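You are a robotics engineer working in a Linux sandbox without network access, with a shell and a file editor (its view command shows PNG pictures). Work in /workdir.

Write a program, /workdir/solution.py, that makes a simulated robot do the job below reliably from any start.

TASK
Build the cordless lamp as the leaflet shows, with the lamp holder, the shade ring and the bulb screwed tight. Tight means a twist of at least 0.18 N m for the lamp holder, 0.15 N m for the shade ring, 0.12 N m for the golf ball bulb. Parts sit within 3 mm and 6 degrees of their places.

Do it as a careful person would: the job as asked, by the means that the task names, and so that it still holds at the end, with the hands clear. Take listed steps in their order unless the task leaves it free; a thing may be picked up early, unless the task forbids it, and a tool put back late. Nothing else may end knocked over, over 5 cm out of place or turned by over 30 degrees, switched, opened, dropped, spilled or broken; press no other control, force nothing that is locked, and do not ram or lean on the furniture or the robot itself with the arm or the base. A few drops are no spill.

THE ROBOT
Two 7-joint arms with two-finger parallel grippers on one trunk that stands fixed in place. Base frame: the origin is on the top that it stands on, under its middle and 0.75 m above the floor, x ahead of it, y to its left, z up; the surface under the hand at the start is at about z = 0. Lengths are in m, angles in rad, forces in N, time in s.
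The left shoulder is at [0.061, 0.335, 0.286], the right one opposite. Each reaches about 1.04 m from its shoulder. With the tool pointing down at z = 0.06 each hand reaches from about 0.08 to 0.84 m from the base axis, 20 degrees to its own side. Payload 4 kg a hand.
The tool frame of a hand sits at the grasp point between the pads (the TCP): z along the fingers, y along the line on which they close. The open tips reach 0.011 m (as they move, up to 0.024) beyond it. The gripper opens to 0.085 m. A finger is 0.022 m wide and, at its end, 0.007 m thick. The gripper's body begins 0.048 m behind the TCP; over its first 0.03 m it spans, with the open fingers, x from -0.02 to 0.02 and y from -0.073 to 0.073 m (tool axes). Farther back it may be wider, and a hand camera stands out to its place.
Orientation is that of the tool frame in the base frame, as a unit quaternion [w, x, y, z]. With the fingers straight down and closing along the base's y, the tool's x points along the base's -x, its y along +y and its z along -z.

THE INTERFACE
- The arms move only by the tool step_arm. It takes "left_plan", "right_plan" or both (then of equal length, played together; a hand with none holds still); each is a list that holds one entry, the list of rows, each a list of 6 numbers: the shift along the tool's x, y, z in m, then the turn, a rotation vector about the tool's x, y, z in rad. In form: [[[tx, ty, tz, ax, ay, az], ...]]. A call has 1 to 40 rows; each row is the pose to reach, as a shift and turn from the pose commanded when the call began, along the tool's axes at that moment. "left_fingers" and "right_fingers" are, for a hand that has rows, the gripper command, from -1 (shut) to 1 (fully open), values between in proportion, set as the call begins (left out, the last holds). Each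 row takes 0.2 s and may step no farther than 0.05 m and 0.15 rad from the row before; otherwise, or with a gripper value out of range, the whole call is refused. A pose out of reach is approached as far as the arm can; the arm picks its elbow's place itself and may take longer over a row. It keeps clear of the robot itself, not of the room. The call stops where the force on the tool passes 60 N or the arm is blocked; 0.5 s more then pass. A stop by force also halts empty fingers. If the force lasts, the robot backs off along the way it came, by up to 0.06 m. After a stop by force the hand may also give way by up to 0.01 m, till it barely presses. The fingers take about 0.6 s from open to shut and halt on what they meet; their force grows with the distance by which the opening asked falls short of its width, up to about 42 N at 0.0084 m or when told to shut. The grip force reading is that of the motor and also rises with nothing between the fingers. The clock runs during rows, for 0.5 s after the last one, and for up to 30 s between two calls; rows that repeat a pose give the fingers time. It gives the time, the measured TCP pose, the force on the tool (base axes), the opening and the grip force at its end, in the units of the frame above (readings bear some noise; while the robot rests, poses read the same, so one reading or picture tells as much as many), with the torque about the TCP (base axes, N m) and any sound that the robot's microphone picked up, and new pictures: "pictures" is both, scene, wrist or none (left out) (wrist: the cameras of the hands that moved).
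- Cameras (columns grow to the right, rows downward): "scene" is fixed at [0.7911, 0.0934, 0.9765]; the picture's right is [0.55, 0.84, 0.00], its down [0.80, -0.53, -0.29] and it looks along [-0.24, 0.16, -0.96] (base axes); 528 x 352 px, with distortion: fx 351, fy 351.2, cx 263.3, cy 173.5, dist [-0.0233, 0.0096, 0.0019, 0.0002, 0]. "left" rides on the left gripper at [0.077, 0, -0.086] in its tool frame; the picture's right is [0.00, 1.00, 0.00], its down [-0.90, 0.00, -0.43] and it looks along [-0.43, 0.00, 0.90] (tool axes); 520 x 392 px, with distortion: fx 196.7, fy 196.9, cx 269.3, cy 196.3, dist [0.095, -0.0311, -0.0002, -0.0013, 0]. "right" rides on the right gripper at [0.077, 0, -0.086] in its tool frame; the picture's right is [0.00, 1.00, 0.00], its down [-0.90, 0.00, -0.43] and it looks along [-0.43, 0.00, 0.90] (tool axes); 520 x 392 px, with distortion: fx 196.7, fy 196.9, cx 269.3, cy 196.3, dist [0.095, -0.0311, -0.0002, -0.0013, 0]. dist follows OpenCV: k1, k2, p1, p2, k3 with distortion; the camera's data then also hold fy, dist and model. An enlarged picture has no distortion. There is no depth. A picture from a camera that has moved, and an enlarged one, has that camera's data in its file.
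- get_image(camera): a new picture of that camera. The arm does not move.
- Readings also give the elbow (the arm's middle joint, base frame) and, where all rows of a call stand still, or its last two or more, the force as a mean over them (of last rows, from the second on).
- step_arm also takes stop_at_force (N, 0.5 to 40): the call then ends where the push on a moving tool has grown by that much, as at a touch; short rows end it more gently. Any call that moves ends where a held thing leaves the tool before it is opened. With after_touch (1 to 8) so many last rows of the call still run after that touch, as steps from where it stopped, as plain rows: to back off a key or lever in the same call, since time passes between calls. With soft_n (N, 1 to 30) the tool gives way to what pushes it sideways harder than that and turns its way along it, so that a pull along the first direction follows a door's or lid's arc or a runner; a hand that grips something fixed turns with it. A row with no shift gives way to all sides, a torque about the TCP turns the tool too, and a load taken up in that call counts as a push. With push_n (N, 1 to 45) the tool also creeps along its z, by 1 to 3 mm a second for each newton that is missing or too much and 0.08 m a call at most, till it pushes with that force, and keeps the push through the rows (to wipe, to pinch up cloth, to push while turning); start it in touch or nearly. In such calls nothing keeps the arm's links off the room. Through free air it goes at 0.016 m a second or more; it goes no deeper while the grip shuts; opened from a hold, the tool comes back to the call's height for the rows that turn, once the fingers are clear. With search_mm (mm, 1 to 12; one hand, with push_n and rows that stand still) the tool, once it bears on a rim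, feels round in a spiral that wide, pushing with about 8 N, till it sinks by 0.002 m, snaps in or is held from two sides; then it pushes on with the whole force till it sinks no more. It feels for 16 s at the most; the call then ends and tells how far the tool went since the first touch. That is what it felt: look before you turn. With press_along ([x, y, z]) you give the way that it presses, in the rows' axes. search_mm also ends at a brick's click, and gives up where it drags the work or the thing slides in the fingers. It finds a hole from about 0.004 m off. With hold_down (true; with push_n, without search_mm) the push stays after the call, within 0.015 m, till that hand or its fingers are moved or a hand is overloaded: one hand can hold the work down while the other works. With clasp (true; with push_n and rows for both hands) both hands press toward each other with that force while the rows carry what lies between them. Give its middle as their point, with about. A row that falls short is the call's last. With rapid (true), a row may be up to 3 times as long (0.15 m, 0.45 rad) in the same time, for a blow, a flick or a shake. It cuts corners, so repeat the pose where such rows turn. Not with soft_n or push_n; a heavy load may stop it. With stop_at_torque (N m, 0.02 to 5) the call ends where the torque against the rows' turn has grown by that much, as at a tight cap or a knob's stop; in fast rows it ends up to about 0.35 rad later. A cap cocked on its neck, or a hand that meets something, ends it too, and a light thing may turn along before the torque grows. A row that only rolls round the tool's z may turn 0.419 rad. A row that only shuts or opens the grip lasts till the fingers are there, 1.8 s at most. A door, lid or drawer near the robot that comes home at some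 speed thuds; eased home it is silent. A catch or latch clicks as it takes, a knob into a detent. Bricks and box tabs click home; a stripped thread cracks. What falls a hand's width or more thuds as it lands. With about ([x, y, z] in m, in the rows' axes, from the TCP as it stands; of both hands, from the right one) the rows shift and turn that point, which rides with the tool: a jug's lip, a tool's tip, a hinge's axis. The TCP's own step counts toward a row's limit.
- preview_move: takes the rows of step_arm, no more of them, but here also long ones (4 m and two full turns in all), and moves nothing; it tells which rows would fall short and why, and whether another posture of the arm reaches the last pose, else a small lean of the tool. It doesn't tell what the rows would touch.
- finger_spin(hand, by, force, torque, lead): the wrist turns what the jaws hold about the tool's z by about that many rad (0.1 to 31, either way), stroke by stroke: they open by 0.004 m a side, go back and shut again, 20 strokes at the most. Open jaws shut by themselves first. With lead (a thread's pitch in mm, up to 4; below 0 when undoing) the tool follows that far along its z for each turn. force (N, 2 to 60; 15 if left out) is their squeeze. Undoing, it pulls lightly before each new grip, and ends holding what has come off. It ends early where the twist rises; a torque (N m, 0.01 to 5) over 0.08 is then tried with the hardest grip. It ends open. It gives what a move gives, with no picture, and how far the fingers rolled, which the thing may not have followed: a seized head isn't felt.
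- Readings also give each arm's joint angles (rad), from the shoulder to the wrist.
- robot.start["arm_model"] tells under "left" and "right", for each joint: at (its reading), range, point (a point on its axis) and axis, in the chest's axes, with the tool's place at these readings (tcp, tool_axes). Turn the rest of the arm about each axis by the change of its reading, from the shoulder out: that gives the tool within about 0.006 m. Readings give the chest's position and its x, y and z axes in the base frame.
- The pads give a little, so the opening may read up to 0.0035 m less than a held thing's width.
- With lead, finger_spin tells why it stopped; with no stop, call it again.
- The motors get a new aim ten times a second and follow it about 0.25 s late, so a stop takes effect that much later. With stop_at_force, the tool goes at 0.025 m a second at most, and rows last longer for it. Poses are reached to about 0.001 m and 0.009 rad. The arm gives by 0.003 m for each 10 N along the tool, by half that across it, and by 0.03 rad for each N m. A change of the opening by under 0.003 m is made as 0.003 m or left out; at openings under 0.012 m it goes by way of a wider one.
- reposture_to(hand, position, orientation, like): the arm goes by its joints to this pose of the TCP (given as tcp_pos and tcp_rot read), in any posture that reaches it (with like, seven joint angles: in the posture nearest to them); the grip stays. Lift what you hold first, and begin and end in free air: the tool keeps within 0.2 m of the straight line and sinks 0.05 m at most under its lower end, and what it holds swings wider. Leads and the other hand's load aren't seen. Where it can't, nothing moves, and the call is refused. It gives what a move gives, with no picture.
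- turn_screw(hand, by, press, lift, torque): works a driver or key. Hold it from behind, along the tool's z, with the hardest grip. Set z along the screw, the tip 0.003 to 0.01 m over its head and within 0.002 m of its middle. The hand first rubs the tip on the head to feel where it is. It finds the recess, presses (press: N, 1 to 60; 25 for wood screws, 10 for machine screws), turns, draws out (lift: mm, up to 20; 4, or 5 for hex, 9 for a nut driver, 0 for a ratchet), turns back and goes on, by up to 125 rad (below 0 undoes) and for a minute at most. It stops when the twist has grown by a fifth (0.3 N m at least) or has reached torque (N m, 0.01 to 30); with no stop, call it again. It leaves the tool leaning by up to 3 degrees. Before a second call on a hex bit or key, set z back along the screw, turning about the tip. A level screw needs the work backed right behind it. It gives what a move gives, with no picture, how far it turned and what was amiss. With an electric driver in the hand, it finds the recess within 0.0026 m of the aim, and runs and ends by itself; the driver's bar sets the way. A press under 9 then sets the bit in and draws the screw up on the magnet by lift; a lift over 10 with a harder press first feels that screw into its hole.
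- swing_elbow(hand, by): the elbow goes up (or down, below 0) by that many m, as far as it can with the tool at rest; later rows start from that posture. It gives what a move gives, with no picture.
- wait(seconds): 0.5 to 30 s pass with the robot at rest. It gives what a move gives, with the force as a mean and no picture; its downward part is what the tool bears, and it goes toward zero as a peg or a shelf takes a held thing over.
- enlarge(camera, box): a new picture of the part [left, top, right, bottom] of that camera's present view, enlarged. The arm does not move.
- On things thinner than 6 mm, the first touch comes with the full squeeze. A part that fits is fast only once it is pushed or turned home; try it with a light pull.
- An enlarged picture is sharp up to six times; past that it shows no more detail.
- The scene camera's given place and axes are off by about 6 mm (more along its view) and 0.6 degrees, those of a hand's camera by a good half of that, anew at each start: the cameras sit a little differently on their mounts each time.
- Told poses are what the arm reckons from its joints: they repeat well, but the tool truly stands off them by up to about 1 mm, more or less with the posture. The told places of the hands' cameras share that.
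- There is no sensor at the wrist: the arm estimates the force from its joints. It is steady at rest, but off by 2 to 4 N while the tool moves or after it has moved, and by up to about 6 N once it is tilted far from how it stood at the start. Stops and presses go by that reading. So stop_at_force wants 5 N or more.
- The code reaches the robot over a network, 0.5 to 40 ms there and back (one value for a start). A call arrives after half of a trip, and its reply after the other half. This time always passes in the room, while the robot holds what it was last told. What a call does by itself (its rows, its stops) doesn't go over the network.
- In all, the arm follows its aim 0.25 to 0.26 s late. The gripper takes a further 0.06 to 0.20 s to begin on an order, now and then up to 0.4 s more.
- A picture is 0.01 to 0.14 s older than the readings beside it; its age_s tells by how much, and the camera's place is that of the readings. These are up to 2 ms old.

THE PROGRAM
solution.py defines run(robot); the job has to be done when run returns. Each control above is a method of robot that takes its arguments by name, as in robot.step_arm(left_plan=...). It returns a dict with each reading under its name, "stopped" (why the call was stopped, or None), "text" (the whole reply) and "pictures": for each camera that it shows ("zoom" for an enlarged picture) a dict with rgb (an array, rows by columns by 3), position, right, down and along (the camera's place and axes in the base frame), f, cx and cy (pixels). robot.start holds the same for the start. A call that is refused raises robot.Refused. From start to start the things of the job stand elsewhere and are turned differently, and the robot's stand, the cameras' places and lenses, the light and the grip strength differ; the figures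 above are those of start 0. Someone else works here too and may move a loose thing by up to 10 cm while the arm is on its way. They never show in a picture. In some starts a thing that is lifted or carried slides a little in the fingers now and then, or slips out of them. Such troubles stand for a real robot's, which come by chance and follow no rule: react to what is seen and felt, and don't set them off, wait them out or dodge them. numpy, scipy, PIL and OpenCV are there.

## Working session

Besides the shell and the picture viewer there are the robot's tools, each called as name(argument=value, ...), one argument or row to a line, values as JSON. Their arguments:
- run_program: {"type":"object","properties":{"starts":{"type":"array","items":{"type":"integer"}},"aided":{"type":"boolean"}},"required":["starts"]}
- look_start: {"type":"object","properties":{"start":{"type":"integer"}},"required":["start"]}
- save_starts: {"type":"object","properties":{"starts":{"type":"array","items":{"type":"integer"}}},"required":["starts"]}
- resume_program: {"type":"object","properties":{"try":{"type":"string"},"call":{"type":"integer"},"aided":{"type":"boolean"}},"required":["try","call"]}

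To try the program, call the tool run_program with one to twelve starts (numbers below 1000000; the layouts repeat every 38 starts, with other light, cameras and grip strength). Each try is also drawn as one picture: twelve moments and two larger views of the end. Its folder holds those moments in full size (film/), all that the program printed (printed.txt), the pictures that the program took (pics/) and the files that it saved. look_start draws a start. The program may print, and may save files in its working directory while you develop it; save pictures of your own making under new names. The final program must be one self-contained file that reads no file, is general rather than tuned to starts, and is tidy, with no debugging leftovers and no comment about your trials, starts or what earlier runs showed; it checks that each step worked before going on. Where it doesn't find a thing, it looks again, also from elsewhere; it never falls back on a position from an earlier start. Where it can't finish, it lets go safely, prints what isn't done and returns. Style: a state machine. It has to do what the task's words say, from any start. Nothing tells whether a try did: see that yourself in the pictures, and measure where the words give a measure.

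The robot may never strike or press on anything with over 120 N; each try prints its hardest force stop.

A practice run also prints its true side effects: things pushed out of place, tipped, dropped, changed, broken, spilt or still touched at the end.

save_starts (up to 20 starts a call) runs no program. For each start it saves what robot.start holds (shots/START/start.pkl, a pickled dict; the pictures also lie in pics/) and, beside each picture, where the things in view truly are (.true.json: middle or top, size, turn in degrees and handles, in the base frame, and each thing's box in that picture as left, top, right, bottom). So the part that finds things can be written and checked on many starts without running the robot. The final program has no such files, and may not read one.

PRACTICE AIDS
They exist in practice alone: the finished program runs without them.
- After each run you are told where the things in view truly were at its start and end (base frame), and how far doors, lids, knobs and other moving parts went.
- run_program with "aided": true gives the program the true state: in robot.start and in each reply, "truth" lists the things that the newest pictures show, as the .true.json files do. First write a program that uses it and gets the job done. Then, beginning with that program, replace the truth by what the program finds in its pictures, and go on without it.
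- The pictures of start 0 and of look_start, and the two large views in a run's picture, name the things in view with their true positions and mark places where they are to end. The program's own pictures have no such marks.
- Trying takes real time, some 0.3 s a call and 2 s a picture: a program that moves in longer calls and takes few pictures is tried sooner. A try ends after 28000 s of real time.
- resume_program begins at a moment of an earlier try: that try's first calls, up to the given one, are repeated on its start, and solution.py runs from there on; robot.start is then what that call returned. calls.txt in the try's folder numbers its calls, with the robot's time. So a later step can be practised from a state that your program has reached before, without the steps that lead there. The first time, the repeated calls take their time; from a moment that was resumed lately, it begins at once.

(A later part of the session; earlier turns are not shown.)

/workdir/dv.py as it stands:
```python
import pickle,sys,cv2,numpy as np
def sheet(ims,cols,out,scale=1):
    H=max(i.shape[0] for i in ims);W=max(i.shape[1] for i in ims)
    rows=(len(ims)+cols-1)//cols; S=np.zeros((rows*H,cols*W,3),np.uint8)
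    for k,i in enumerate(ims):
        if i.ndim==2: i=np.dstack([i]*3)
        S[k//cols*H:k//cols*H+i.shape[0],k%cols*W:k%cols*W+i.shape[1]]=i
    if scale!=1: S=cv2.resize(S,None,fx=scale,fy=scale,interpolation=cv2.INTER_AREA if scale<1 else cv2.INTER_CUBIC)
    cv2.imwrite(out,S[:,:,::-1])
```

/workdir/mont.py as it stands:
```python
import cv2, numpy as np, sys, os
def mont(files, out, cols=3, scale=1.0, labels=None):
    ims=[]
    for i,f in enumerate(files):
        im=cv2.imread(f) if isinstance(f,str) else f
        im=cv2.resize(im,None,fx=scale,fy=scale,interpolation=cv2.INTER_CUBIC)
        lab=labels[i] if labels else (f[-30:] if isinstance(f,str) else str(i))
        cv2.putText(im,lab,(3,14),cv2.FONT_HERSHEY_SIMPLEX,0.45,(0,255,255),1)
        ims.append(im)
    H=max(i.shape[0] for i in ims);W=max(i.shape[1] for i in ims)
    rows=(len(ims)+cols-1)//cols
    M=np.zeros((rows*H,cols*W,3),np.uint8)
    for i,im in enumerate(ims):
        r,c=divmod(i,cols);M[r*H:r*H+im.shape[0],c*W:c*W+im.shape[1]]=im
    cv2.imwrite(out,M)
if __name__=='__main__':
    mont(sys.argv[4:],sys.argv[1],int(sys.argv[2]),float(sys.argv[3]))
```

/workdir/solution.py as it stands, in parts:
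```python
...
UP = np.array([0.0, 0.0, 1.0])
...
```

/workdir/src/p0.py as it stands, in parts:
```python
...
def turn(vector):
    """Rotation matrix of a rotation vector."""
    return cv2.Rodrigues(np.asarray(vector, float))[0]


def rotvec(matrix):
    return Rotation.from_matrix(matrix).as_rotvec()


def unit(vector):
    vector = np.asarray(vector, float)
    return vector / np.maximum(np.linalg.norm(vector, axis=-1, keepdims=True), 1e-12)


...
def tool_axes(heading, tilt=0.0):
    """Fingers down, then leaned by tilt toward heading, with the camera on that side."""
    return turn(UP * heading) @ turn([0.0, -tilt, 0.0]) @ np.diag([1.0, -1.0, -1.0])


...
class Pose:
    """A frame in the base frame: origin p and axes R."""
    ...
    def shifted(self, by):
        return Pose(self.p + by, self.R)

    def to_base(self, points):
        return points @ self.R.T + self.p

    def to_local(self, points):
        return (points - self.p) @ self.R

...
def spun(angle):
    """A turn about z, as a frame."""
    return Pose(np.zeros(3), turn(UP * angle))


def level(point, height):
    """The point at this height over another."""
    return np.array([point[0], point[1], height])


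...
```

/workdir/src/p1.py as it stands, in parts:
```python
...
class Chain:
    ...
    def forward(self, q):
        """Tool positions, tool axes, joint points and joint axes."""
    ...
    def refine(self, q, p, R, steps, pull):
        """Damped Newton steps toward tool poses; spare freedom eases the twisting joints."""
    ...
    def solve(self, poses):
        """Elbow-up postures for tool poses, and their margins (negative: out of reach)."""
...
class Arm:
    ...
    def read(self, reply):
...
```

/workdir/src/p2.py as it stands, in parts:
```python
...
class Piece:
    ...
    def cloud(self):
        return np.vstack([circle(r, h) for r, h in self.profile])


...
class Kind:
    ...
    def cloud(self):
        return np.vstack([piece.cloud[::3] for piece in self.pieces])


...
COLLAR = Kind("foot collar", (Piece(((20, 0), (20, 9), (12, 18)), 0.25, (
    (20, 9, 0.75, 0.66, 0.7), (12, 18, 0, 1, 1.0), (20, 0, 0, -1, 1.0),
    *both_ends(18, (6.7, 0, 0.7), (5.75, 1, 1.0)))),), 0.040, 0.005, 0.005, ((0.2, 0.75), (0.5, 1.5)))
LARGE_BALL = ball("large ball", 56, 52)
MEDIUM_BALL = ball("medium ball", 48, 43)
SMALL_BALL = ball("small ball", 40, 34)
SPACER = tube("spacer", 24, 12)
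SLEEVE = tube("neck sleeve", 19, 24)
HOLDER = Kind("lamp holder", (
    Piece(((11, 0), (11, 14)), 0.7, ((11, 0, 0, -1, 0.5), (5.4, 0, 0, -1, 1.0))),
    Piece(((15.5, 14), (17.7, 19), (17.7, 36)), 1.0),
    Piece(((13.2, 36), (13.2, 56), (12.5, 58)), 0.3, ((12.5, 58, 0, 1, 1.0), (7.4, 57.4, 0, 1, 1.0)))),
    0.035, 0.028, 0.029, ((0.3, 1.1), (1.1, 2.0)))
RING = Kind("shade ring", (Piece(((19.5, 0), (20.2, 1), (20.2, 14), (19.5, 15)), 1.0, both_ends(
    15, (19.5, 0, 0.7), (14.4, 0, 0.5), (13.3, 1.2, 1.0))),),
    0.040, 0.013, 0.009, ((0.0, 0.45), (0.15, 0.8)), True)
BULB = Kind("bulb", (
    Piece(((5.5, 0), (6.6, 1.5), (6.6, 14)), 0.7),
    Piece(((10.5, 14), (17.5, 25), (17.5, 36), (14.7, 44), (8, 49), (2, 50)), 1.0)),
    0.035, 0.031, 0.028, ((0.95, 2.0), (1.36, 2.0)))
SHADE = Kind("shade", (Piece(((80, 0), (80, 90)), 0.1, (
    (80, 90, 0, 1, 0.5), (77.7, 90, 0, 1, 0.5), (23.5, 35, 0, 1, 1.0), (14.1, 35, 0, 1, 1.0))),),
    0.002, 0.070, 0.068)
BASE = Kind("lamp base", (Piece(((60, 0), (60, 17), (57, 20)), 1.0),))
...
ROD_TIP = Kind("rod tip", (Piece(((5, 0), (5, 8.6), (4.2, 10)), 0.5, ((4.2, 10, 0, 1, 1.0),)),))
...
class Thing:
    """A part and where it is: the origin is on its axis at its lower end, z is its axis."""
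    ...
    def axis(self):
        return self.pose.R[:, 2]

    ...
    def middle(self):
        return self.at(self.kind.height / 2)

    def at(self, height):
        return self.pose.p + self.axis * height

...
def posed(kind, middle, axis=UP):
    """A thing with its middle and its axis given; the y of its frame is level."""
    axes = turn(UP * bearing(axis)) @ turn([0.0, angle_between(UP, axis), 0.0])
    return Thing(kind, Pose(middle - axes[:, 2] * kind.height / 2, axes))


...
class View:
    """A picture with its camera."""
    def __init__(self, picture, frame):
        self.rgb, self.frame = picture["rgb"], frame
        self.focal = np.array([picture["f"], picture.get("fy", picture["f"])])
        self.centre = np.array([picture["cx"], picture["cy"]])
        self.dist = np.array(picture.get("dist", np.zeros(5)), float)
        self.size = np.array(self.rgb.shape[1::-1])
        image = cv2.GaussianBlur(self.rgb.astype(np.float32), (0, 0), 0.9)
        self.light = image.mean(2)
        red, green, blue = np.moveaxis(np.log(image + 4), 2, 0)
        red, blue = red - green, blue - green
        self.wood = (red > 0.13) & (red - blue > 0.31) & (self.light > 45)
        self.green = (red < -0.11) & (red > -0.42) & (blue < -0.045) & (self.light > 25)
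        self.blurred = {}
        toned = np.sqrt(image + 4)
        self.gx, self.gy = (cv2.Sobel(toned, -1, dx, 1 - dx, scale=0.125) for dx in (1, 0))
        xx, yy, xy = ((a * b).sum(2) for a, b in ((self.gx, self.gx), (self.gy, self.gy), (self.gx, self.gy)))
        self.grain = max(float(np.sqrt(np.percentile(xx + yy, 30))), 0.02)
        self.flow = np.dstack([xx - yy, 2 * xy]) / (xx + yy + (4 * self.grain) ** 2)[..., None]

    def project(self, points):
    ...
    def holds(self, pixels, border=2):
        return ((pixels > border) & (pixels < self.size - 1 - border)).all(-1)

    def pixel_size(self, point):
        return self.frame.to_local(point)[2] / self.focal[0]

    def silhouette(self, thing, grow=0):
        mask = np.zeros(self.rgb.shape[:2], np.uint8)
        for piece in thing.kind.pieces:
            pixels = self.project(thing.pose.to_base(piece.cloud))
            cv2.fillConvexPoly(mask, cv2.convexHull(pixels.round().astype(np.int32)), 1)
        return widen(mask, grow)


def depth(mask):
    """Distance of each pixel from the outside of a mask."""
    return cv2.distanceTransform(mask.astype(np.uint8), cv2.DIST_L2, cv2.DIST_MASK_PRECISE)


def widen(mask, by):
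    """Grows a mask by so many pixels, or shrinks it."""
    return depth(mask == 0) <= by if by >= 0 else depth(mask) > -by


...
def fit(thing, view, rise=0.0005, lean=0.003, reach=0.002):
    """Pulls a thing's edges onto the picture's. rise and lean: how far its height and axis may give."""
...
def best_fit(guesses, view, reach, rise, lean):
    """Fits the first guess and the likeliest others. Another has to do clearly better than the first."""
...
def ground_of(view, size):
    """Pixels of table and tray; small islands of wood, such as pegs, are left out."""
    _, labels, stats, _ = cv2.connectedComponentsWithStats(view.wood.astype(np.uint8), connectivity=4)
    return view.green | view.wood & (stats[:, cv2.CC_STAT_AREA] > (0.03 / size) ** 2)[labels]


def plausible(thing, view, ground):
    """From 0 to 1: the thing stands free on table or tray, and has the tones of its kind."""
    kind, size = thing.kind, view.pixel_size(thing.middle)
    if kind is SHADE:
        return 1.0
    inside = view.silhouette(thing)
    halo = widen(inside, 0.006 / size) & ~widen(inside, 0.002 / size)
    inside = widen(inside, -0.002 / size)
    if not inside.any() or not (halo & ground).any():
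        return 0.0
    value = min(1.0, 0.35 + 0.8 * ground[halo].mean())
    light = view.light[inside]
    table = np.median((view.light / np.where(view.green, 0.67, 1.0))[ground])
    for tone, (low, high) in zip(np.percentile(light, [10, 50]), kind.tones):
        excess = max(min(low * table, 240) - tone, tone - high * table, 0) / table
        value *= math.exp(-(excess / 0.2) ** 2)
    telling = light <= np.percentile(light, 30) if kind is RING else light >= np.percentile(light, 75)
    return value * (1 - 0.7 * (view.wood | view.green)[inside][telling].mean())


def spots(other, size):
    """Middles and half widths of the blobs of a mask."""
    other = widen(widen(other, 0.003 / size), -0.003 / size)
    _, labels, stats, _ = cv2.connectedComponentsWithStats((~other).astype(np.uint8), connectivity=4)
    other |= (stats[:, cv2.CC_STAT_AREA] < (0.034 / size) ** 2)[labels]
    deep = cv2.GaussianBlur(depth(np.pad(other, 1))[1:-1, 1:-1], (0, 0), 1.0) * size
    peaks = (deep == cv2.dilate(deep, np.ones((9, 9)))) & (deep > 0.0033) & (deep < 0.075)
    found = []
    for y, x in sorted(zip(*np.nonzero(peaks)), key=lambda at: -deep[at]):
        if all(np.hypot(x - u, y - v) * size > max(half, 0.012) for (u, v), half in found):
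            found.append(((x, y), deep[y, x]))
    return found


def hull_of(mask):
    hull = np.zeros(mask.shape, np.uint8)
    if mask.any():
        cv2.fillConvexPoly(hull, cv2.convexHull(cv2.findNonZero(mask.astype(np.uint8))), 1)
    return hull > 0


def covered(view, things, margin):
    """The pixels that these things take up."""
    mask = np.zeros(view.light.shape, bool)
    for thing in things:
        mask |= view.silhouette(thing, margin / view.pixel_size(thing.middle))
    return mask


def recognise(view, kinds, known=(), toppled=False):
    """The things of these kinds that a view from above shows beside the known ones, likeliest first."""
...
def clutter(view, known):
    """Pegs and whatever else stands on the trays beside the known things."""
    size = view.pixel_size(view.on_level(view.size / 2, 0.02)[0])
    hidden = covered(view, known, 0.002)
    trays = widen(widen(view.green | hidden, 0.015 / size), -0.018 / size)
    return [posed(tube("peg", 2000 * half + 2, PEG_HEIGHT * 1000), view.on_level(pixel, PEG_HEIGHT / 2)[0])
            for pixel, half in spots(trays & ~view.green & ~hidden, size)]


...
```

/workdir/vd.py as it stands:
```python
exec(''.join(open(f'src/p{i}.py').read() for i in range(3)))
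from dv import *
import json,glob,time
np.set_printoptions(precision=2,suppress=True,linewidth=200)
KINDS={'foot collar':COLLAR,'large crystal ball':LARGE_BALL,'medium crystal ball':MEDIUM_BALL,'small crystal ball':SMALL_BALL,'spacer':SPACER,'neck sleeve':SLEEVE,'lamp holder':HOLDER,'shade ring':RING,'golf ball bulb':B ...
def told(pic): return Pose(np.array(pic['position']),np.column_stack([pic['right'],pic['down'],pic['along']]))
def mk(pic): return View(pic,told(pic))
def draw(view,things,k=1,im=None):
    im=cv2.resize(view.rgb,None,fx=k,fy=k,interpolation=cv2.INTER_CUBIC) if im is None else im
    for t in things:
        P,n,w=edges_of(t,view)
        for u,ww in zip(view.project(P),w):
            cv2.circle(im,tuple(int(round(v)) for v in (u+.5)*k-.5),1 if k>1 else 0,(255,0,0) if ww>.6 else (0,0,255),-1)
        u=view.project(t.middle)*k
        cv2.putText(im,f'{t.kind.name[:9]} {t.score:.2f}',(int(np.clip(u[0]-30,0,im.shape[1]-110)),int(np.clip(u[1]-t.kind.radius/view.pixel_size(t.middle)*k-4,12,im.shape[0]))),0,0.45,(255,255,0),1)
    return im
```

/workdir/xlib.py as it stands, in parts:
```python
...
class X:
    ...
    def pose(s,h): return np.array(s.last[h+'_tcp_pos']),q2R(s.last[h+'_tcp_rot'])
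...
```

View /workdir/v/a.png

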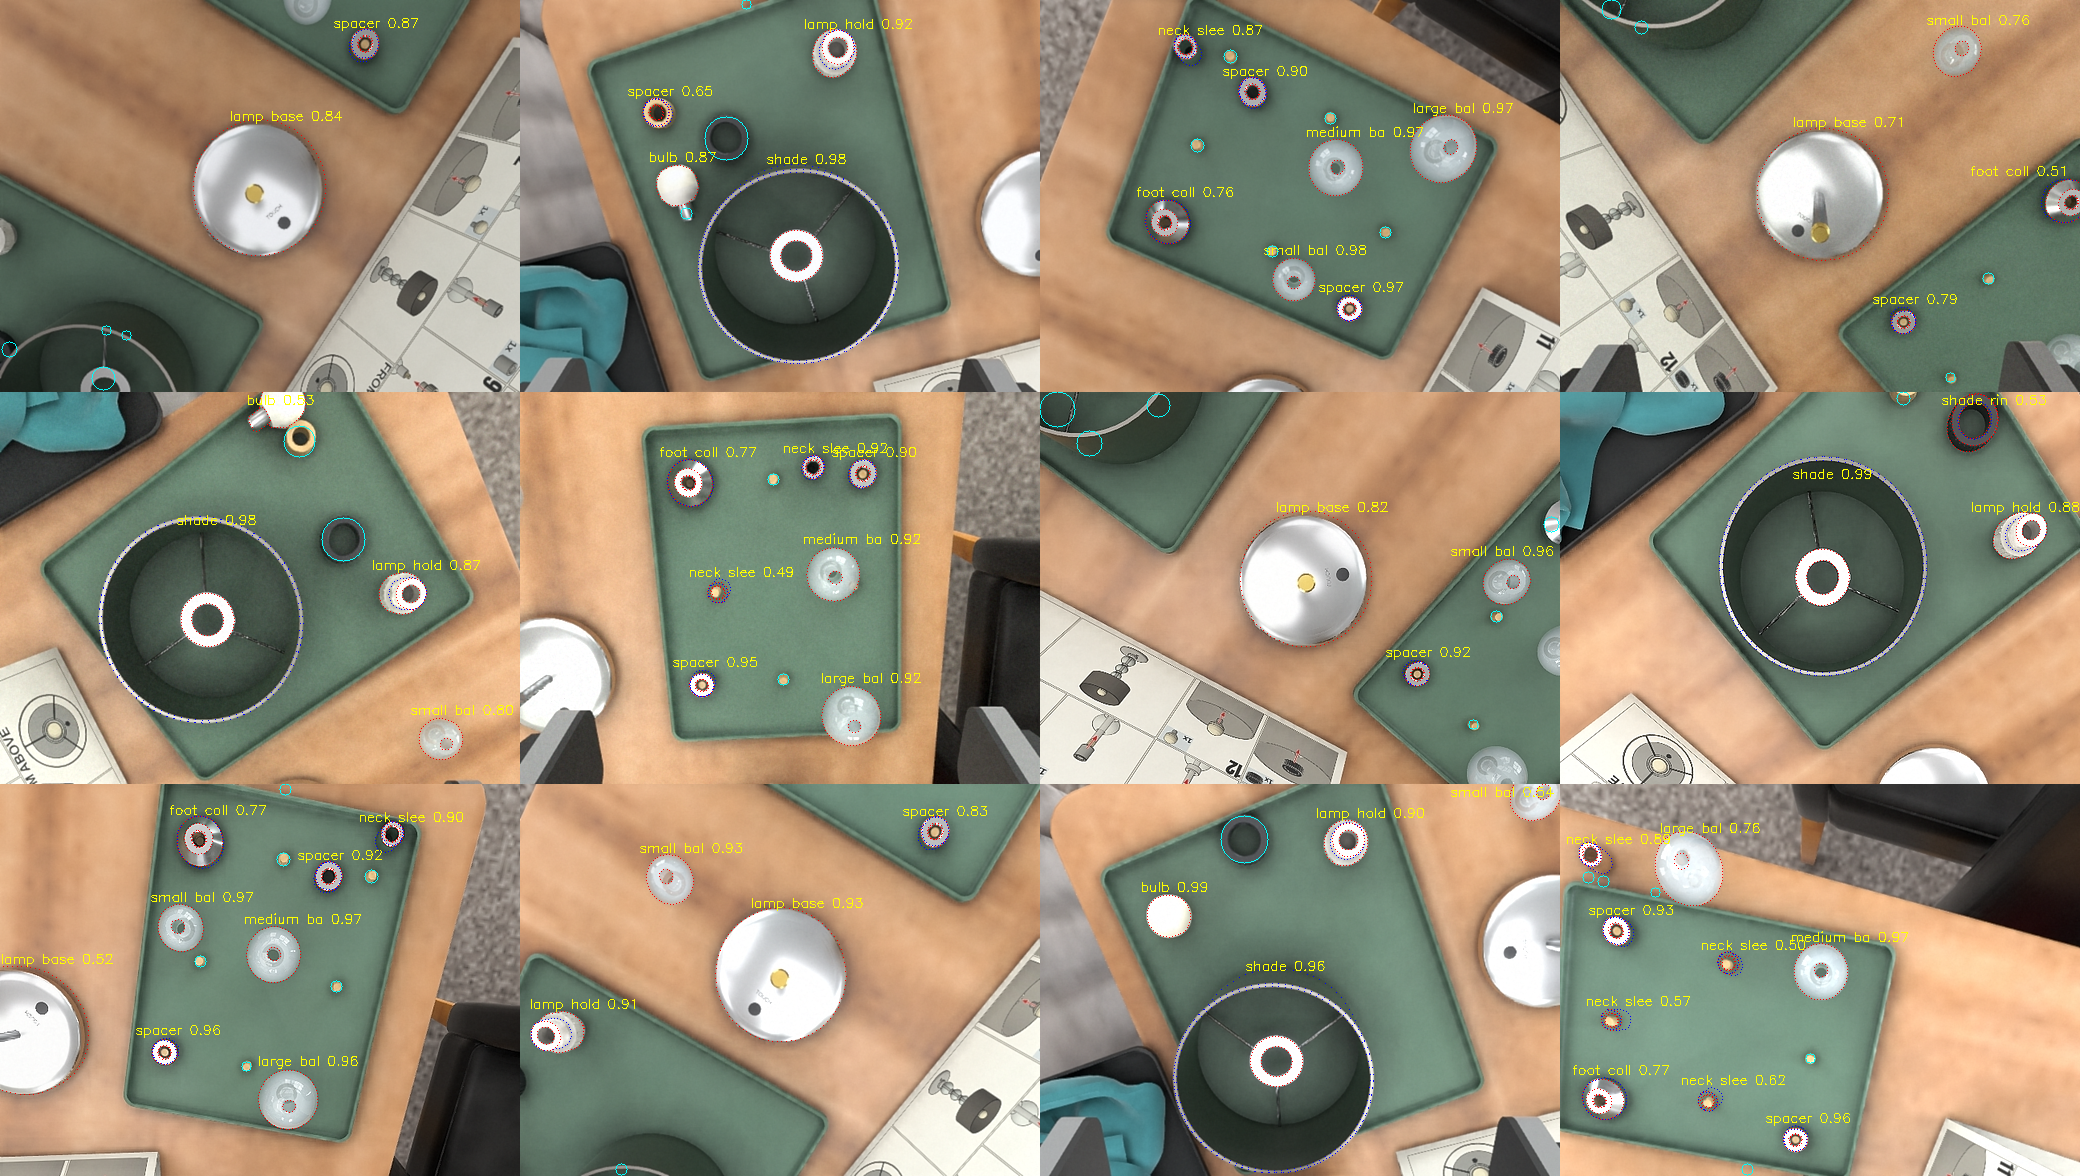

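```bash
cd /workdir && python3 - <<'E'
s=open('src/p2.py').read()
s=s.replace('''        self.blurred = {}
''','''        self.grey = ~self.green & (red - blue < 0.17) & (red > -0.2)
        self.blurred = {}
''')
s=s.replace('''    telling = light <= np.percentile(light, 30) if kind is RING else light >= np.percentile(light, 75)
    return value * (1 - 0.7 * (view.wood | view.green)[inside][telling].mean())
''','''    return value * min(1.0, view.grey[inside].mean() / 0.35)
''')
s=s.replace('''def covered(view''','''def blobs(mask, least):
    """The connected pieces of a mask that have at least so many pixels, largest first."""
    count, labels, stats, _ = cv2.connectedComponentsWithStats(mask.astype(np.uint8), connectivity=4)
    areas = stats[:, cv2.CC_STAT_AREA]
    return [labels == i for i in sorted(range(1, count), key=lambda i: -areas[i]) if areas[i] >= least]


def trays_of(green, size):
    """Fills in the trays from those of their pixels that show."""
    return union([hull_of(piece) for piece in blobs(widen(green, -0.002 / size), (0.06 / size) ** 2)], green.shape)


def union(masks, shape):
    return np.any([np.zeros(shape, bool), *masks], 0)


def covered(view''')
s=s.replace('''    mask = np.zeros(view.light.shape, bool)
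    for thing in things:
        mask |= view.silhouette(thing, margin / view.pixel_size(thing.middle))
    return mask
''','''    return union([view.silhouette(thing, margin / view.pixel_size(thing.middle)) for thing in things],
                 view.light.shape)
''')
s=s.replace('''    trays = widen(widen(view.green | hidden, 0.015 / size), -0.018 / size)
''','''    trays = trays_of(view.green & ~hidden, size)
''')
s=s.replace('''    _, labels, stats, _ = cv2.connectedComponentsWithStats(view.wood.astype(np.uint8), connectivity=4)
    return view.green | view.wood & (stats[:, cv2.CC_STAT_AREA] > (0.03 / size) ** 2)[labels]
''','''    return view.green | union(blobs(view.wood, (0.03 / size) ** 2), view.wood.shape)
''')
s=s.replace('''    other = widen(widen(other, 0.003 / size), -0.003 / size)
    _, labels, stats, _ = cv2.connectedComponentsWithStats((~other).astype(np.uint8), connectivity=4)
    other |= (stats[:, cv2.CC_STAT_AREA] < (0.034 / size) ** 2)[labels]
''','''    other = widen(widen(other, 0.003 / size), -0.003 / size)
    other = ~union(blobs(~other, (0.034 / size) ** 2), other.shape)
''')
open('src/p2.py','w').write(s)
E
cat > src/p3.py <<'E'


def mount_error(sightings):
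    """How a hand's camera really sits, from its rays to marks on the lamp's axis.

    sightings: (camera frame as told, the mark as found by it). Also gives the worst miss.
    """
    def misses(x):
        error = Pose(x[:3], turn(x[3:6]))
        sideways = []
        for told, mark in sightings:
            seen, expected = told.to_local(mark), (told @ error).to_local(level(x[6:], mark[2]))
            sideways.append(expected[:2] - seen[:2] * expected[2] / seen[2])
        return np.r_[np.ravel(sideways) / 0.0004, x[:3] / 0.003, x[3:6] / 0.005]

    best = least_squares(misses, np.r_[np.zeros(6), sightings[0][1][:2]], loss="soft_l1", x_scale=0.001)
    return Pose(best.x[:3], turn(best.x[3:6])), 0.0004 * abs(best.fun[:-6]).max()


# ------------------------------------------------------------ keeping clear

def tip_reach(width):
    """How far the finger tips stand beyond the TCP at this opening."""
    return -0.03315 + math.sqrt(0.05715 ** 2 - (width / 2 - 0.0062) ** 2)


def block(x, y, z, step, radius):
    """Spheres (x, y, z, radius) that fill a box; all given in mm."""
    stops = [np.linspace(a, b, 1 + math.ceil((b - a) / step)) for a, b in (x, y, z)]
    return np.stack(np.meshgrid(*stops, radius), -1).reshape(-1, 4) / 1000


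@lru_cache
def hand_shape(width):
    """Spheres that cover the hand, in the tool frame. Those of the finger ends have no radius."""
    half, tip = width * 500, tip_reach(width) * 1000
    finger = np.vstack([
        block((-11, 11), (half, half + 7), (tip - 38, tip), 7, 0),
        block((-11, 11), (half + 13.5, half + 13.5), (tip - 38, tip - 6.5), 7, 0),
        block((-13, 13), (half + 1, half + 31), (tip - 57, tip - 38), 10, 2),
        block((-18, 18), (42, max(64, half + 30)), (-93, tip - 57), 14, 4)])
    palm = block((-18, 18), (-38, 38), (-98, -50), 12, 4)
    motor = block((-53, -33), (-15, 15), (-126, -89), 13, 5)
    camera = block((-8, 8), (-10, 10), (-22, -4), 5, 5)
    camera[:, :3] = camera[:, :3] @ turn([0.0, -0.44, 0.0]).T + [0.076, 0.0, -0.0935]
    bracket = block((30, 70), (-10, 10), (-135, -120), 14, 7)
    module = block((36, 74), (-46, 46), (-167, -148), 16, 8)
    wrist = block((0, 0), (0, 0), (-310, -150), 27, 52)
    return np.vstack([finger, finger * [1, -1, 1, 1], palm, motor, camera, bracket, module, wrist,
                      block((-24, 24), (-24, 24), (-120, -120), 24, 15)])


def load_shape(held):
    """Spheres that cover a held thing, in the tool frame."""
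    points = np.vstack([held.kind.cloud * [share, share, 1] for share in (1.0, 0.66, 0.33)])
    return np.column_stack([held.pose.to_base(points), np.zeros(len(points))])


def columns(thing):
    """Upright tubes (x, y, inner radius, outer radius, top) that cover a thing."""
    if thing.kind is SHADE:
        return [(*thing.middle[:2], 0.0777, SHADE.radius, thing.cloud()[:, 2].max()),
                (*thing.middle[:2], -1.0, SHADE.radius, thing.at(0.0355)[2])]
    lean = math.hypot(*thing.axis[:2])
    rims = [(thing.at(h / 1000), r / 1000) for piece in thing.kind.pieces
            for r, h in piece.profile[::-1][::1 + len(piece.profile) // 8]]
    if lean < 0.02 and len(rims) <= 4:
        return [(*thing.middle[:2], -1.0, thing.kind.radius, max(at[2] for at, _ in rims))]
    return [(*at[:2], -1.0, radius, at[2] + radius * lean) for at, radius in rims]


class Terrain:
    """What lies below the hand: table, trays, and high ground wherever neither has been seen."""
    CELL = 0.0025
    CORNER = np.array([-0.25, -1.15])
    SHAPE = (560, 920)
    HIGH = 0.275    # the leaflet and the furniture round the table stay below this
    FLOOR, RIM = 0.005, 0.015
    WOOD, TRAY, HIDDEN = 1, 2, 3

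    def __init__(self):
        self.labels = np.zeros(self.SHAPE, np.uint8)
        self.places = np.dstack([*(np.indices(self.SHAPE) * self.CELL + self.CORNER[:, None, None]),
                                 np.full(self.SHAPE, 0.01)])
        self.table = self.trays = np.zeros(self.SHAPE, bool)
        self.layers = [(self.HIGH, np.full(self.SHAPE, -1.0))]

    def cells(self, points):
        index = np.rint((points[..., :2] - self.CORNER) / self.CELL).astype(int)
        return tuple(np.moveaxis(np.clip(index, 0, np.array(self.SHAPE) - 1), -1, 0))

    def paint(self, view, things, overwrite):
        """Enters what a view shows of table and trays."""
        shown = np.select([covered(view, things, 0.004), view.green, view.wood], [self.HIDDEN, self.TRAY, self.WOOD])
        pixels = view.project(self.places)
        seen = view.holds(pixels) & (unit(view.frame.p - self.places)[..., 2] > 0.55)
        column, row = pixels[seen].round().astype(int).T
        new, old = shown[row, column], self.labels[seen]
        telling = (new == self.WOOD) | (new == self.TRAY)
        self.labels[seen] = np.where((old == 0) | telling & (overwrite | (old == self.HIDDEN)), new, old)
        self.rebuild()

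    def rebuild(self):
        def grown(mask, by):
            return widen(mask, by / self.CELL)

        def distance(mask):
            return (depth(~mask) - depth(mask)) * self.CELL

        solid = grown(grown(grown(self.labels > 0, 0.008), -0.028), 0.02)
        pieces = blobs(solid, 1)
        if not pieces:
            return
        self.table = hull_of(pieces[0])
        self.trays = grown(trays_of((self.labels == self.TRAY) & self.table, self.CELL), 0.003)
        strange = grown(grown(~(self.trays | (self.labels > 0) & self.table), -0.035), 0.04)
        standing = strange & grown(self.table, -0.025)
        high = strange & (grown(standing, 0.1) | ~grown(self.table, 0.06))
        self.layers = [(self.HIGH, distance(high)), (self.FLOOR, distance(self.trays)),
                       (self.RIM, distance(self.trays & ~grown(self.trays, -0.008)))]

    def height(self, spot):
        """Of the surface that a thing stands on there."""
        return self.FLOOR if self.trays[self.cells(spot)] else 0.0

    def gaps(self, spheres, tubes=()):
        """Room round each sphere, up to 0.04. Heights are known better than places, and count twice."""
        x, y, z, radius = spheres.reshape(-1, 4).T
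        bottom = z - radius
        gap = np.minimum(2 * bottom, 0.04)
        cells = self.cells(spheres.reshape(-1, 4))
        for top, distance in self.layers:
            gap = np.minimum(gap, np.maximum(distance[cells] - radius, 2 * (bottom - top)))
        for u, v, inner, outer, top in tubes:
            near = np.flatnonzero((bottom < top + 0.02) & (abs(x - u) < outer + 0.1))
            off = np.hypot(x[near] - u, y[near] - v)
            aside = np.maximum(off - outer, inner - off) - radius[near]
            gap[near] = np.minimum(gap[near], np.maximum(aside, 2 * (bottom[near] - top)))
        return gap.reshape(spheres.shape[:-1])


@dataclass
class Grasp:
    """A tool pose at a part, the opening with which the hand comes or goes, and how good it is."""
    pose: Pose
    opening: float
    merit: float


class Planner:
    """Chooses grasps and ways for one arm that keep clear of the terrain and of the given tubes."""
    TILTS = np.radians([50, 40, 30, 15, 0, -15, -30, -40, -50, 62, 75])
    HOVER = 0.055

    def __init__(self, chain, terrain, tubes):
        self.chain, self.terrain, self.tubes = chain, terrain, tubes

    def hand_gaps(self, p, R, shape):
        centres = p[:, None] + shape[:, :3] @ R.transpose(0, 2, 1)
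        return self.terrain.gaps(np.dstack([centres, np.tile(shape[:, 3], (len(p), 1))]), self.tubes)

    def forearm_gap(self, q):
        points = self.chain.forward(q)[2]
        shares = np.linspace(0.15, 1.0, 6)[:, None]
        centres = points[:, 5, None] + shares * (points[:, 3] - points[:, 5])[:, None]
        return self.terrain.gaps(np.dstack([centres, np.full(centres.shape[:2], 0.06)])).min(1)

    def rate(self, poses, widths, rise):
        """Merits of tool poses that are entered from so much above; -inf where that can't be done."""
        merit = np.full(len(poses), -np.inf)
        p, R = np.array([pose.p for pose in poses]), np.array([pose.R for pose in poses])
        shape = np.vstack([hand_shape(width) for width in widths])
        gaps = self.hand_gaps(p, R, shape)
        free = np.flatnonzero(gaps.min(1) > 0.002)
        if len(free):
            low, low_margin = self.chain.solve([poses[i] for i in free])
            high, high_margin = self.chain.solve([poses[i].shifted(UP * rise) for i in free])
            margin = np.minimum(low_margin, high_margin)
            sound = (margin > 0.12) & (abs(high - low).max(1) < 0.5 + 3 * rise) & (self.forearm_gap(low) > 0.02)
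            beside = gaps[free][:, shape[:, 3] > 0].min(1)
            merit[free] = np.where(sound, np.minimum(gaps[free].min(1) / 0.004, 1.0) + 0.7 * beside / 0.04
                                   + np.minimum(margin / 0.6, 1.0), -np.inf)
        return merit

    def best(self, pose, grips, width, opening, rise):
        """The best tool pose among these grips, each tried all round the axis of a part's pose."""
        poses = [pose @ spun(angle) @ grip for grip in grips for angle in np.arange(24) * math.pi / 12]
        poses = [pose for pose in poses if pose.R[2, 2] < -0.15]
        if not poses:
            return Grasp(pose, opening, -np.inf)
        merits = self.rate(poses, (width, opening), rise)
        return Grasp(poses[merits.argmax()], opening, merits.max())

    def placement(self, seat, grip, rise):
        """The best way to bring a part to its seat, when the tool has this pose in the part's frame."""
        return self.best(seat.pose, [grip], seat.kind.width, seat.kind.width + 0.008, rise)

    def grasp(self, thing, favourite, onward):
        """The best grasp. favourite: the best tilt of the tool; onward: a grip's merit for what follows."""
        kind, best = thing.kind, Grasp(thing.pose, 0.0, -np.inf)
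        ends = [thing] + [posed(kind, thing.middle, -thing.axis)] * (kind.two_way and thing.axis[2] < 0.7)
        for tilt in self.TILTS:
            ways = grips(kind, tilt)
            extra = onward(ways[0][1][0]) - 3 * abs(tilt - favourite) if ways else -np.inf
            for (cost, sides), (spare, tight), end in product(ways, ((0.016, 0.0), (0.008, 0.5)), ends):
                if extra - cost - tight + 2.7 > best.merit:
                    opening = kind.width + (0.028 if kind is SHADE else spare)
                    grasp = self.best(end.pose, sides, kind.width, opening, self.HOVER)
                    grasp.merit += extra - cost - tight
                    best = max(best, grasp, key=lambda grasp: grasp.merit)
        return best

    def route(self, start, q, goal, shape):
        """Tool poses from start to goal: up, across by the joints, and down. None if there is no way."""
        rises = (0.0, 0.03, 0.07, 0.12, 0.18, 0.25, 0.33)
        tops = [start.shifted(UP * rise) for rise in rises]
        firsts, misses = self.chain.refine(np.tile(q, (len(rises), 1)), np.array([top.p for top in tops]),
                                           np.array([top.R for top in tops]), 12, 0.0)
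        ends = [goal.shifted(UP * rise) for rise in rises]
        lasts, margins = self.chain.solve(ends)
        ups = self.stages(tops, (misses < 0.002) & (self.chain.margin(firsts) > -0.05), shape)
        downs = self.stages(ends, margins > 0.05, shape)
        for i, j, arch in sorted(product(ups, downs, (0.0, 0.25, 0.5)),
                                 key=lambda way: rises[way[0]] + rises[way[1]] + way[2]):
            count = 3 + int(abs(lasts[j] - firsts[i]).max() / 0.06 + 20 * arch)
            share = np.linspace(0, 1, count)[:, None]
            path = firsts[i] + share * (lasts[j] - firsts[i]) \
                + arch * np.sin(math.pi * share) * [0, -1, 0, 0, 0, 0.5, 0]
            p, R = self.chain.forward(path)[:2]
            if self.hand_gaps(p, R, shape).min() > 0.025 and self.forearm_gap(path).min() > 0.02 \\
                    and self.chain.margin(path[1:]).min() > 0:
                return [tops[i], *map(Pose, p[1:-1], R[1:-1]), ends[j], goal]
        return None

    def stages(self, poses, reachable, shape):
        """Those of a rising row of poses that can be reached and leave room to move sideways."""
        room = self.hand_gaps(np.array([pose.p for pose in poses]), np.array([pose.R for pose in poses]), shape)
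        return np.flatnonzero(np.cumprod(reachable) * (room.min(1) > 0.025))


def grips(kind, tilt):
    """Tool poses in a part's frame that take it with this tilt, in groups, each with a cost."""
    ways = []
    for inset, lift in ((0.009, 0.0), (0.009, 0.003), (0.005, 0.0)):
        axes = tool_axes(0.0, tilt)
        corner = inset * math.cos(tilt) + 0.011 * abs(math.sin(tilt))
        contact = min(inset / math.cos(tilt), 0.011 / max(abs(math.sin(tilt)), 0.01))
        height = max(kind.waist, corner + 0.002) + lift
        if height - contact <= kind.ledge:
            sides = (0.0789, -0.0789) if kind is SHADE else (0.0,)
            back = axes[:, 2] * (tip_reach(kind.width) - inset)
            ways.append((120 * lift + 150 * (0.009 - inset),
                         [Pose(np.array([0.0, side, height]) - back, axes) for side in sides]))
    return ways
E
sed -i 's/ \\\\$/ \\/' src/p3.py; grep -n '\\' src/p3.py
sed -i 's/for i in range(3)/for i in range(4)/' vd.py
cat > t9.py <<'E'
from vd import *
for s in (0,12,21,19):
    D=pickle.load(open(f'runs/017_start{s}/data.pkl','rb'))
    T=[t for k in D if k.startswith('rod') for t in D[k]['truth'] if t['name']=='lamp base']
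    c=np.array(T[0]['centre']); S=[];ims=[]
    v=mk(D['tile_lamp base']['pic']); b=recognise(v,[BASE])[0]; print(s,'base',(b.middle-c)[:2]*1000,b.middle[2])
    for i in range(5):
        if f'rod{i}' not in D: continue
        v=mk(D[f'rod{i}']['pic']); t=best_fit([Thing(ROD_TIP,Pose(level(b.middle,.218),np.eye(3)))],v,0.015,0.0001,0.001)
        S.append((v.frame,t.at(0.01))); print('  ',round(t.score,2),(t.at(0.01)-c)[:2]*1000,end='')
    v=mk(D['tile_lamp base']['pic']); S.append((v.frame,fit(Thing(BASE,Pose(level(b.middle,0),np.eye(3))),v,0.0001,0.001).at(0.02)))
    e,m=mount_error(S); print('\n  err',e.p*1000,rotvec(e.R)*1000,round(m*1000,2))
    for i in range(5):
        if f'rod{i}' not in D: continue
        p=D[f'rod{i}']['pic']; v=View(p,told(p)@e); t=best_fit([Thing(ROD_TIP,Pose(level(b.middle,.218),np.eye(3)))],v,0.015,0.0001,0.001)
        print('  ',round(t.score,2),(t.at(0.01)-c)[:2]*1000,end='')
    print()
    ALL=[COLLAR,LARGE_BALL,MEDIUM_BALL,SMALL_BALL,SPACER,SLEEVE,HOLDER,RING,BULB,SHADE]
    TT=[t for k,d in D.items() if isinstance(d,dict) and d.get('truth') for t in d['truth']]
    ter=Terrain(); things=[Thing(BASE,Pose(level(c,0),np.eye(3)))]
    for k in ('lamp shade tray','lamp stem tray','lamp base'):
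        p=D['tile_'+k]['pic']; v=View(p,told(p)@e); f=recognise(v,ALL,things); things+=f
        for t in f:
            tt=[np.array(x['centre']) for x in TT if KINDS.get(x['name']) is t.kind]; d=min([t.middle-x for x in tt],key=np.linalg.norm)
            print('   ',t.kind.name,round(t.score,2),(d*1000).round(1),end=';')
        t0=time.time(); ter.paint(v,things,True); p=D['wide_'+k]['pic']; ter.paint(View(p,told(p)@e),things,False)
    print(round(time.time()-t0,2))
    im=np.array([[0,0,0],[200,150,90],[60,160,80],[120,120,200]],np.uint8)[ter.labels]; im[ter.layers[0][1]<0]//=2; im[ter.layers[0][1]<0,0]+=90; im[ter.layers[2][1]<0]=(255,255,0)
    Image=__import__('PIL.Image').Image; Image.fromarray(im[::-1,::-1][100:,150:-150]).save(f'v/m{s}.png')
E
python3 t9.py && python3 mont.py v/a.png 2 1 v/m0.png v/m12.png v/m21.png v/m19.png
```

```text
227:            path = firsts[i] + share * (lasts[j] - firsts[i]) \
230:            if self.hand_gaps(p, R, shape).min() > 0.025 and self.forearm_gap(path).min() > 0.02 \
0 base [ 1.6  -1.24] 0.013864058091111004
   0.82 [1.4 1.1]   0.68 [-0.49  2.34]   0.84 [-0.69 -0.  ]   0.74 [-1.12  0.43]   0.7 [1.6 2.1]
  err [ 1.53 -2.15  2.04] [-6.75 -4.7  -1.98] 0.25
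   0.8 [0.14 0.97]   0.85 [0.26 1.14]   0.82 [0.22 0.86]   0.7 [0.39 0.93]   0.68 [0.49 0.96]
    shade 0.98 [-2.   2.1 -0.9];    lamp holder 0.92 [-2.9  1.8 -1.6];    bulb 0.86 [5.2 4.  6.1];    shade ring 0.7 [-2.2  2.8 -2.3];    small ball 0.97 [-0.6  3.6 -2.4];    spacer 0.97 [-0.   3.5 -1.8];    medium ball 0.97 [ 0.4  3.4 -3.4];    large ball 0.97 [-0.   2.8 -2.3];    spacer 0.91 [-0.2  3.5 -1.9];    neck sleeve 0.87 [ 0.3  3.3 -1.9];    foot collar 0.78 [-0.   3.4 -1.9];0.54
12 base [ 0.04 -2.02] 0.014031023648076891
   0.76 [-1.02 -2.19]   0.75 [1.8  0.07]   0.72 [-1.41  2.32]   0.65 [0.46 2.89]   0.72 [ 0.17 -2.44]
  err [ 0.65  2.97 -2.57] [ 4.67 -5.17  0.92] 0.23
   0.8 [-0.21  0.02]   0.81 [-0.49  0.16]   0.79 [-0.74  0.16]   0.67 [-0.3   0.26]   0.76 [-0.62  0.17]
    shade 0.98 [-1.5  2.  -0.6];    lamp holder 0.87 [-1.3  1.9 -1.6];    small ball 0.81 [0.3 3.2 2.1];    shade ring 0.67 [-0.5  3.  -1.8];    bulb 0.52 [-0.9  2.6 -1.4];    spacer 0.94 [ 0.3  3.2 -1.8];    medium ball 0.92 [ 0.5  2.2 -3. ];    large ball 0.92 [-0.5  2.6 -2.3];    neck sleeve 0.91 [ 1.7  2.  -2. ];    spacer 0.9 [ 1.7  2.4 -1.9];    foot collar 0.77 [ 1.4  3.4 -1.6];0.53
21 base [ 1.63 -6.06] 0.012864669836368367
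   0.74 [-4.02  0.4 ]   0.71 [ 1.05 -2.99]   0.74 [3.14 2.81]   0.67 [4.42 1.8 ]   0.71 [-3.17 -2.55]
  err [-2.23  0.45 -3.44] [-3.76 -9.14  0.46] 0.23
   0.86 [-0.03  0.4 ]   0.83 [-0.22  0.93]   0.84 [0.07 0.43]   0.71 [0.03 0.8 ]   0.68 [-0.18  0.83]
    shade 0.98 [-1.6  3.8 -1.9];    lamp holder 0.88 [-2.6  4.9 -2.2];    shade ring 0.84 [-2.6  4.4 -2.3];    small ball 0.97 [ 1.9  3.2 -2.6];    large ball 0.97 [ 1.7  2.9 -2.5];    medium ball 0.97 [ 1.4  3.2 -3.3];    spacer 0.96 [ 1.5  3.  -2. ];    spacer 0.93 [ 1.1  2.8 -2. ];    neck sleeve 0.89 [ 1.1  3.7 -2. ];    foot collar 0.77 [ 1.4  2.3 -1.9];0.52
19 base [-1.67 -1.36] 0.007952186335403587
   0.68 [-0.67  1.89]   0.78 [-2.96 -0.51]   0.67 [ 0.36 -1.34]   0.8 [-1.44 -3.21]   0.77 [-1.81  3.07]
  err [-0.31 -1.63  5.56] [-0.3  -2.68 -1.88] 0.23
   0.82 [-0.79 -0.3 ]   0.75 [-0.87 -0.05]   0.8 [-0.68  0.17]   0.69 [-0.92  0.15]   0.72 [-0.74  0.11]
    bulb 0.99 [-3.1 -0.3 -2.7];    shade 0.97 [-2.1 -1.5 -0.9];    lamp holder 0.9 [-1.7 -0.3 -1.6];    shade ring 0.74 [-2.2 -0.9 -1.8];    medium ball 0.97 [-0.3  0.7 -2.9];    spacer 0.95 [-1.2  0.5 -1.8];    spacer 0.93 [-1.7  1.8 -1.8];    neck sleeve 0.88 [-3.6  1.2  2.9];    foot collar 0.77 [-2.6  1.6 -1.5];    large ball 0.75 [-1.4  1.   0.8];    small ball 0.92 [-2.5  0.1  1.7];0.4
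```

View /workdir/v/a.png

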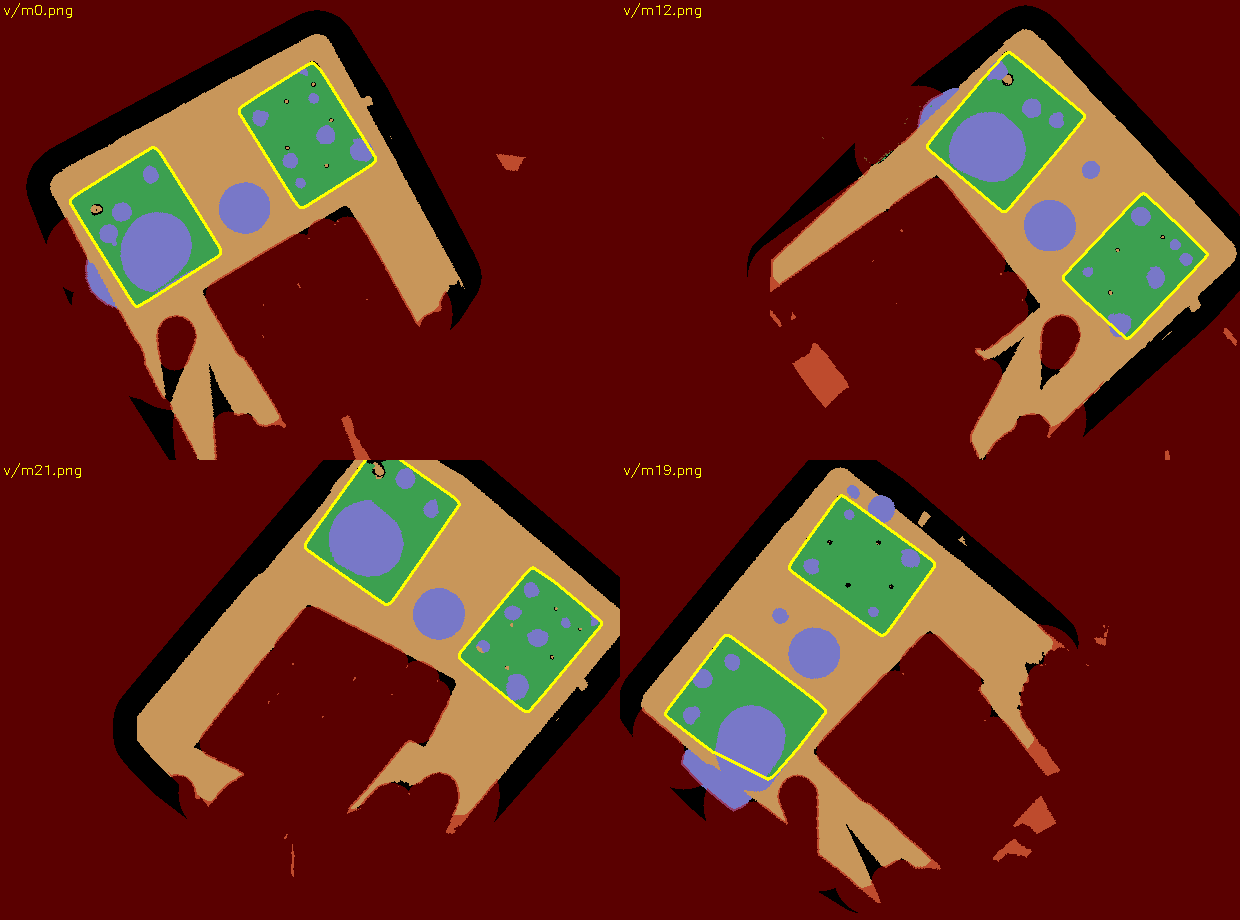

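```bash
cd /workdir && cat > t10.py <<'E'
from vd import *
ims=[]
for s in (0,12,21,19):
    D=pickle.load(open(f'runs/017_start{s}/data.pkl','rb'))
    T=[t for k in D if k.startswith('rod') for t in D[k]['truth'] if t['name']=='lamp base']
    c=np.array(T[0]['centre'])
    v=mk(D['tile_lamp base']['pic']); b=fit(Thing(BASE,Pose(level(recognise(v,[BASE])[0].middle,0),np.eye(3))),v,0.0001,0.001)
    u=(v.project(b.middle)*4).astype(int); im=draw(v,[b],4); ims.append(im[u[1]-290:u[1]+290,u[0]-290:u[0]+290])
    TT=[t for k,d in D.items() if isinstance(d,dict) and d.get('truth') for t in d['truth']]
    print(s,[ (k,D[k]['pic']['position'].round(3)) for k in D if k.startswith('tile')])
sheet(ims,4,'v/a.png')
E
python3 t10.py
```

```text
0 [('tile_lamp shade tray', array([0.38, 0.42, 0.5 ])), ('tile_lamp base', array([0.38, 0.16, 0.5 ])), ('tile_lamp stem tray', array([0.56, 0.  , 0.5 ]))]
12 [('tile_lamp shade tray', array([ 0.57, -0.19,  0.5 ])), ('tile_lamp base', array([ 0.38, -0.29,  0.5 ])), ('tile_lamp stem tray', array([ 0.28, -0.57,  0.5 ]))]
21 [('tile_lamp shade tray', array([ 0.65, -0.17,  0.5 ])), ('tile_lamp base', array([ 0.51, -0.32,  0.5 ])), ('tile_lamp stem tray', array([ 0.45, -0.56,  0.5 ]))]
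19 [('tile_lamp shade tray', array([0.34, 0.5 , 0.5 ])), ('tile_lamp base', array([0.42, 0.29, 0.5 ])), ('tile_lamp stem tray', array([0.62, 0.07, 0.5 ]))]
```

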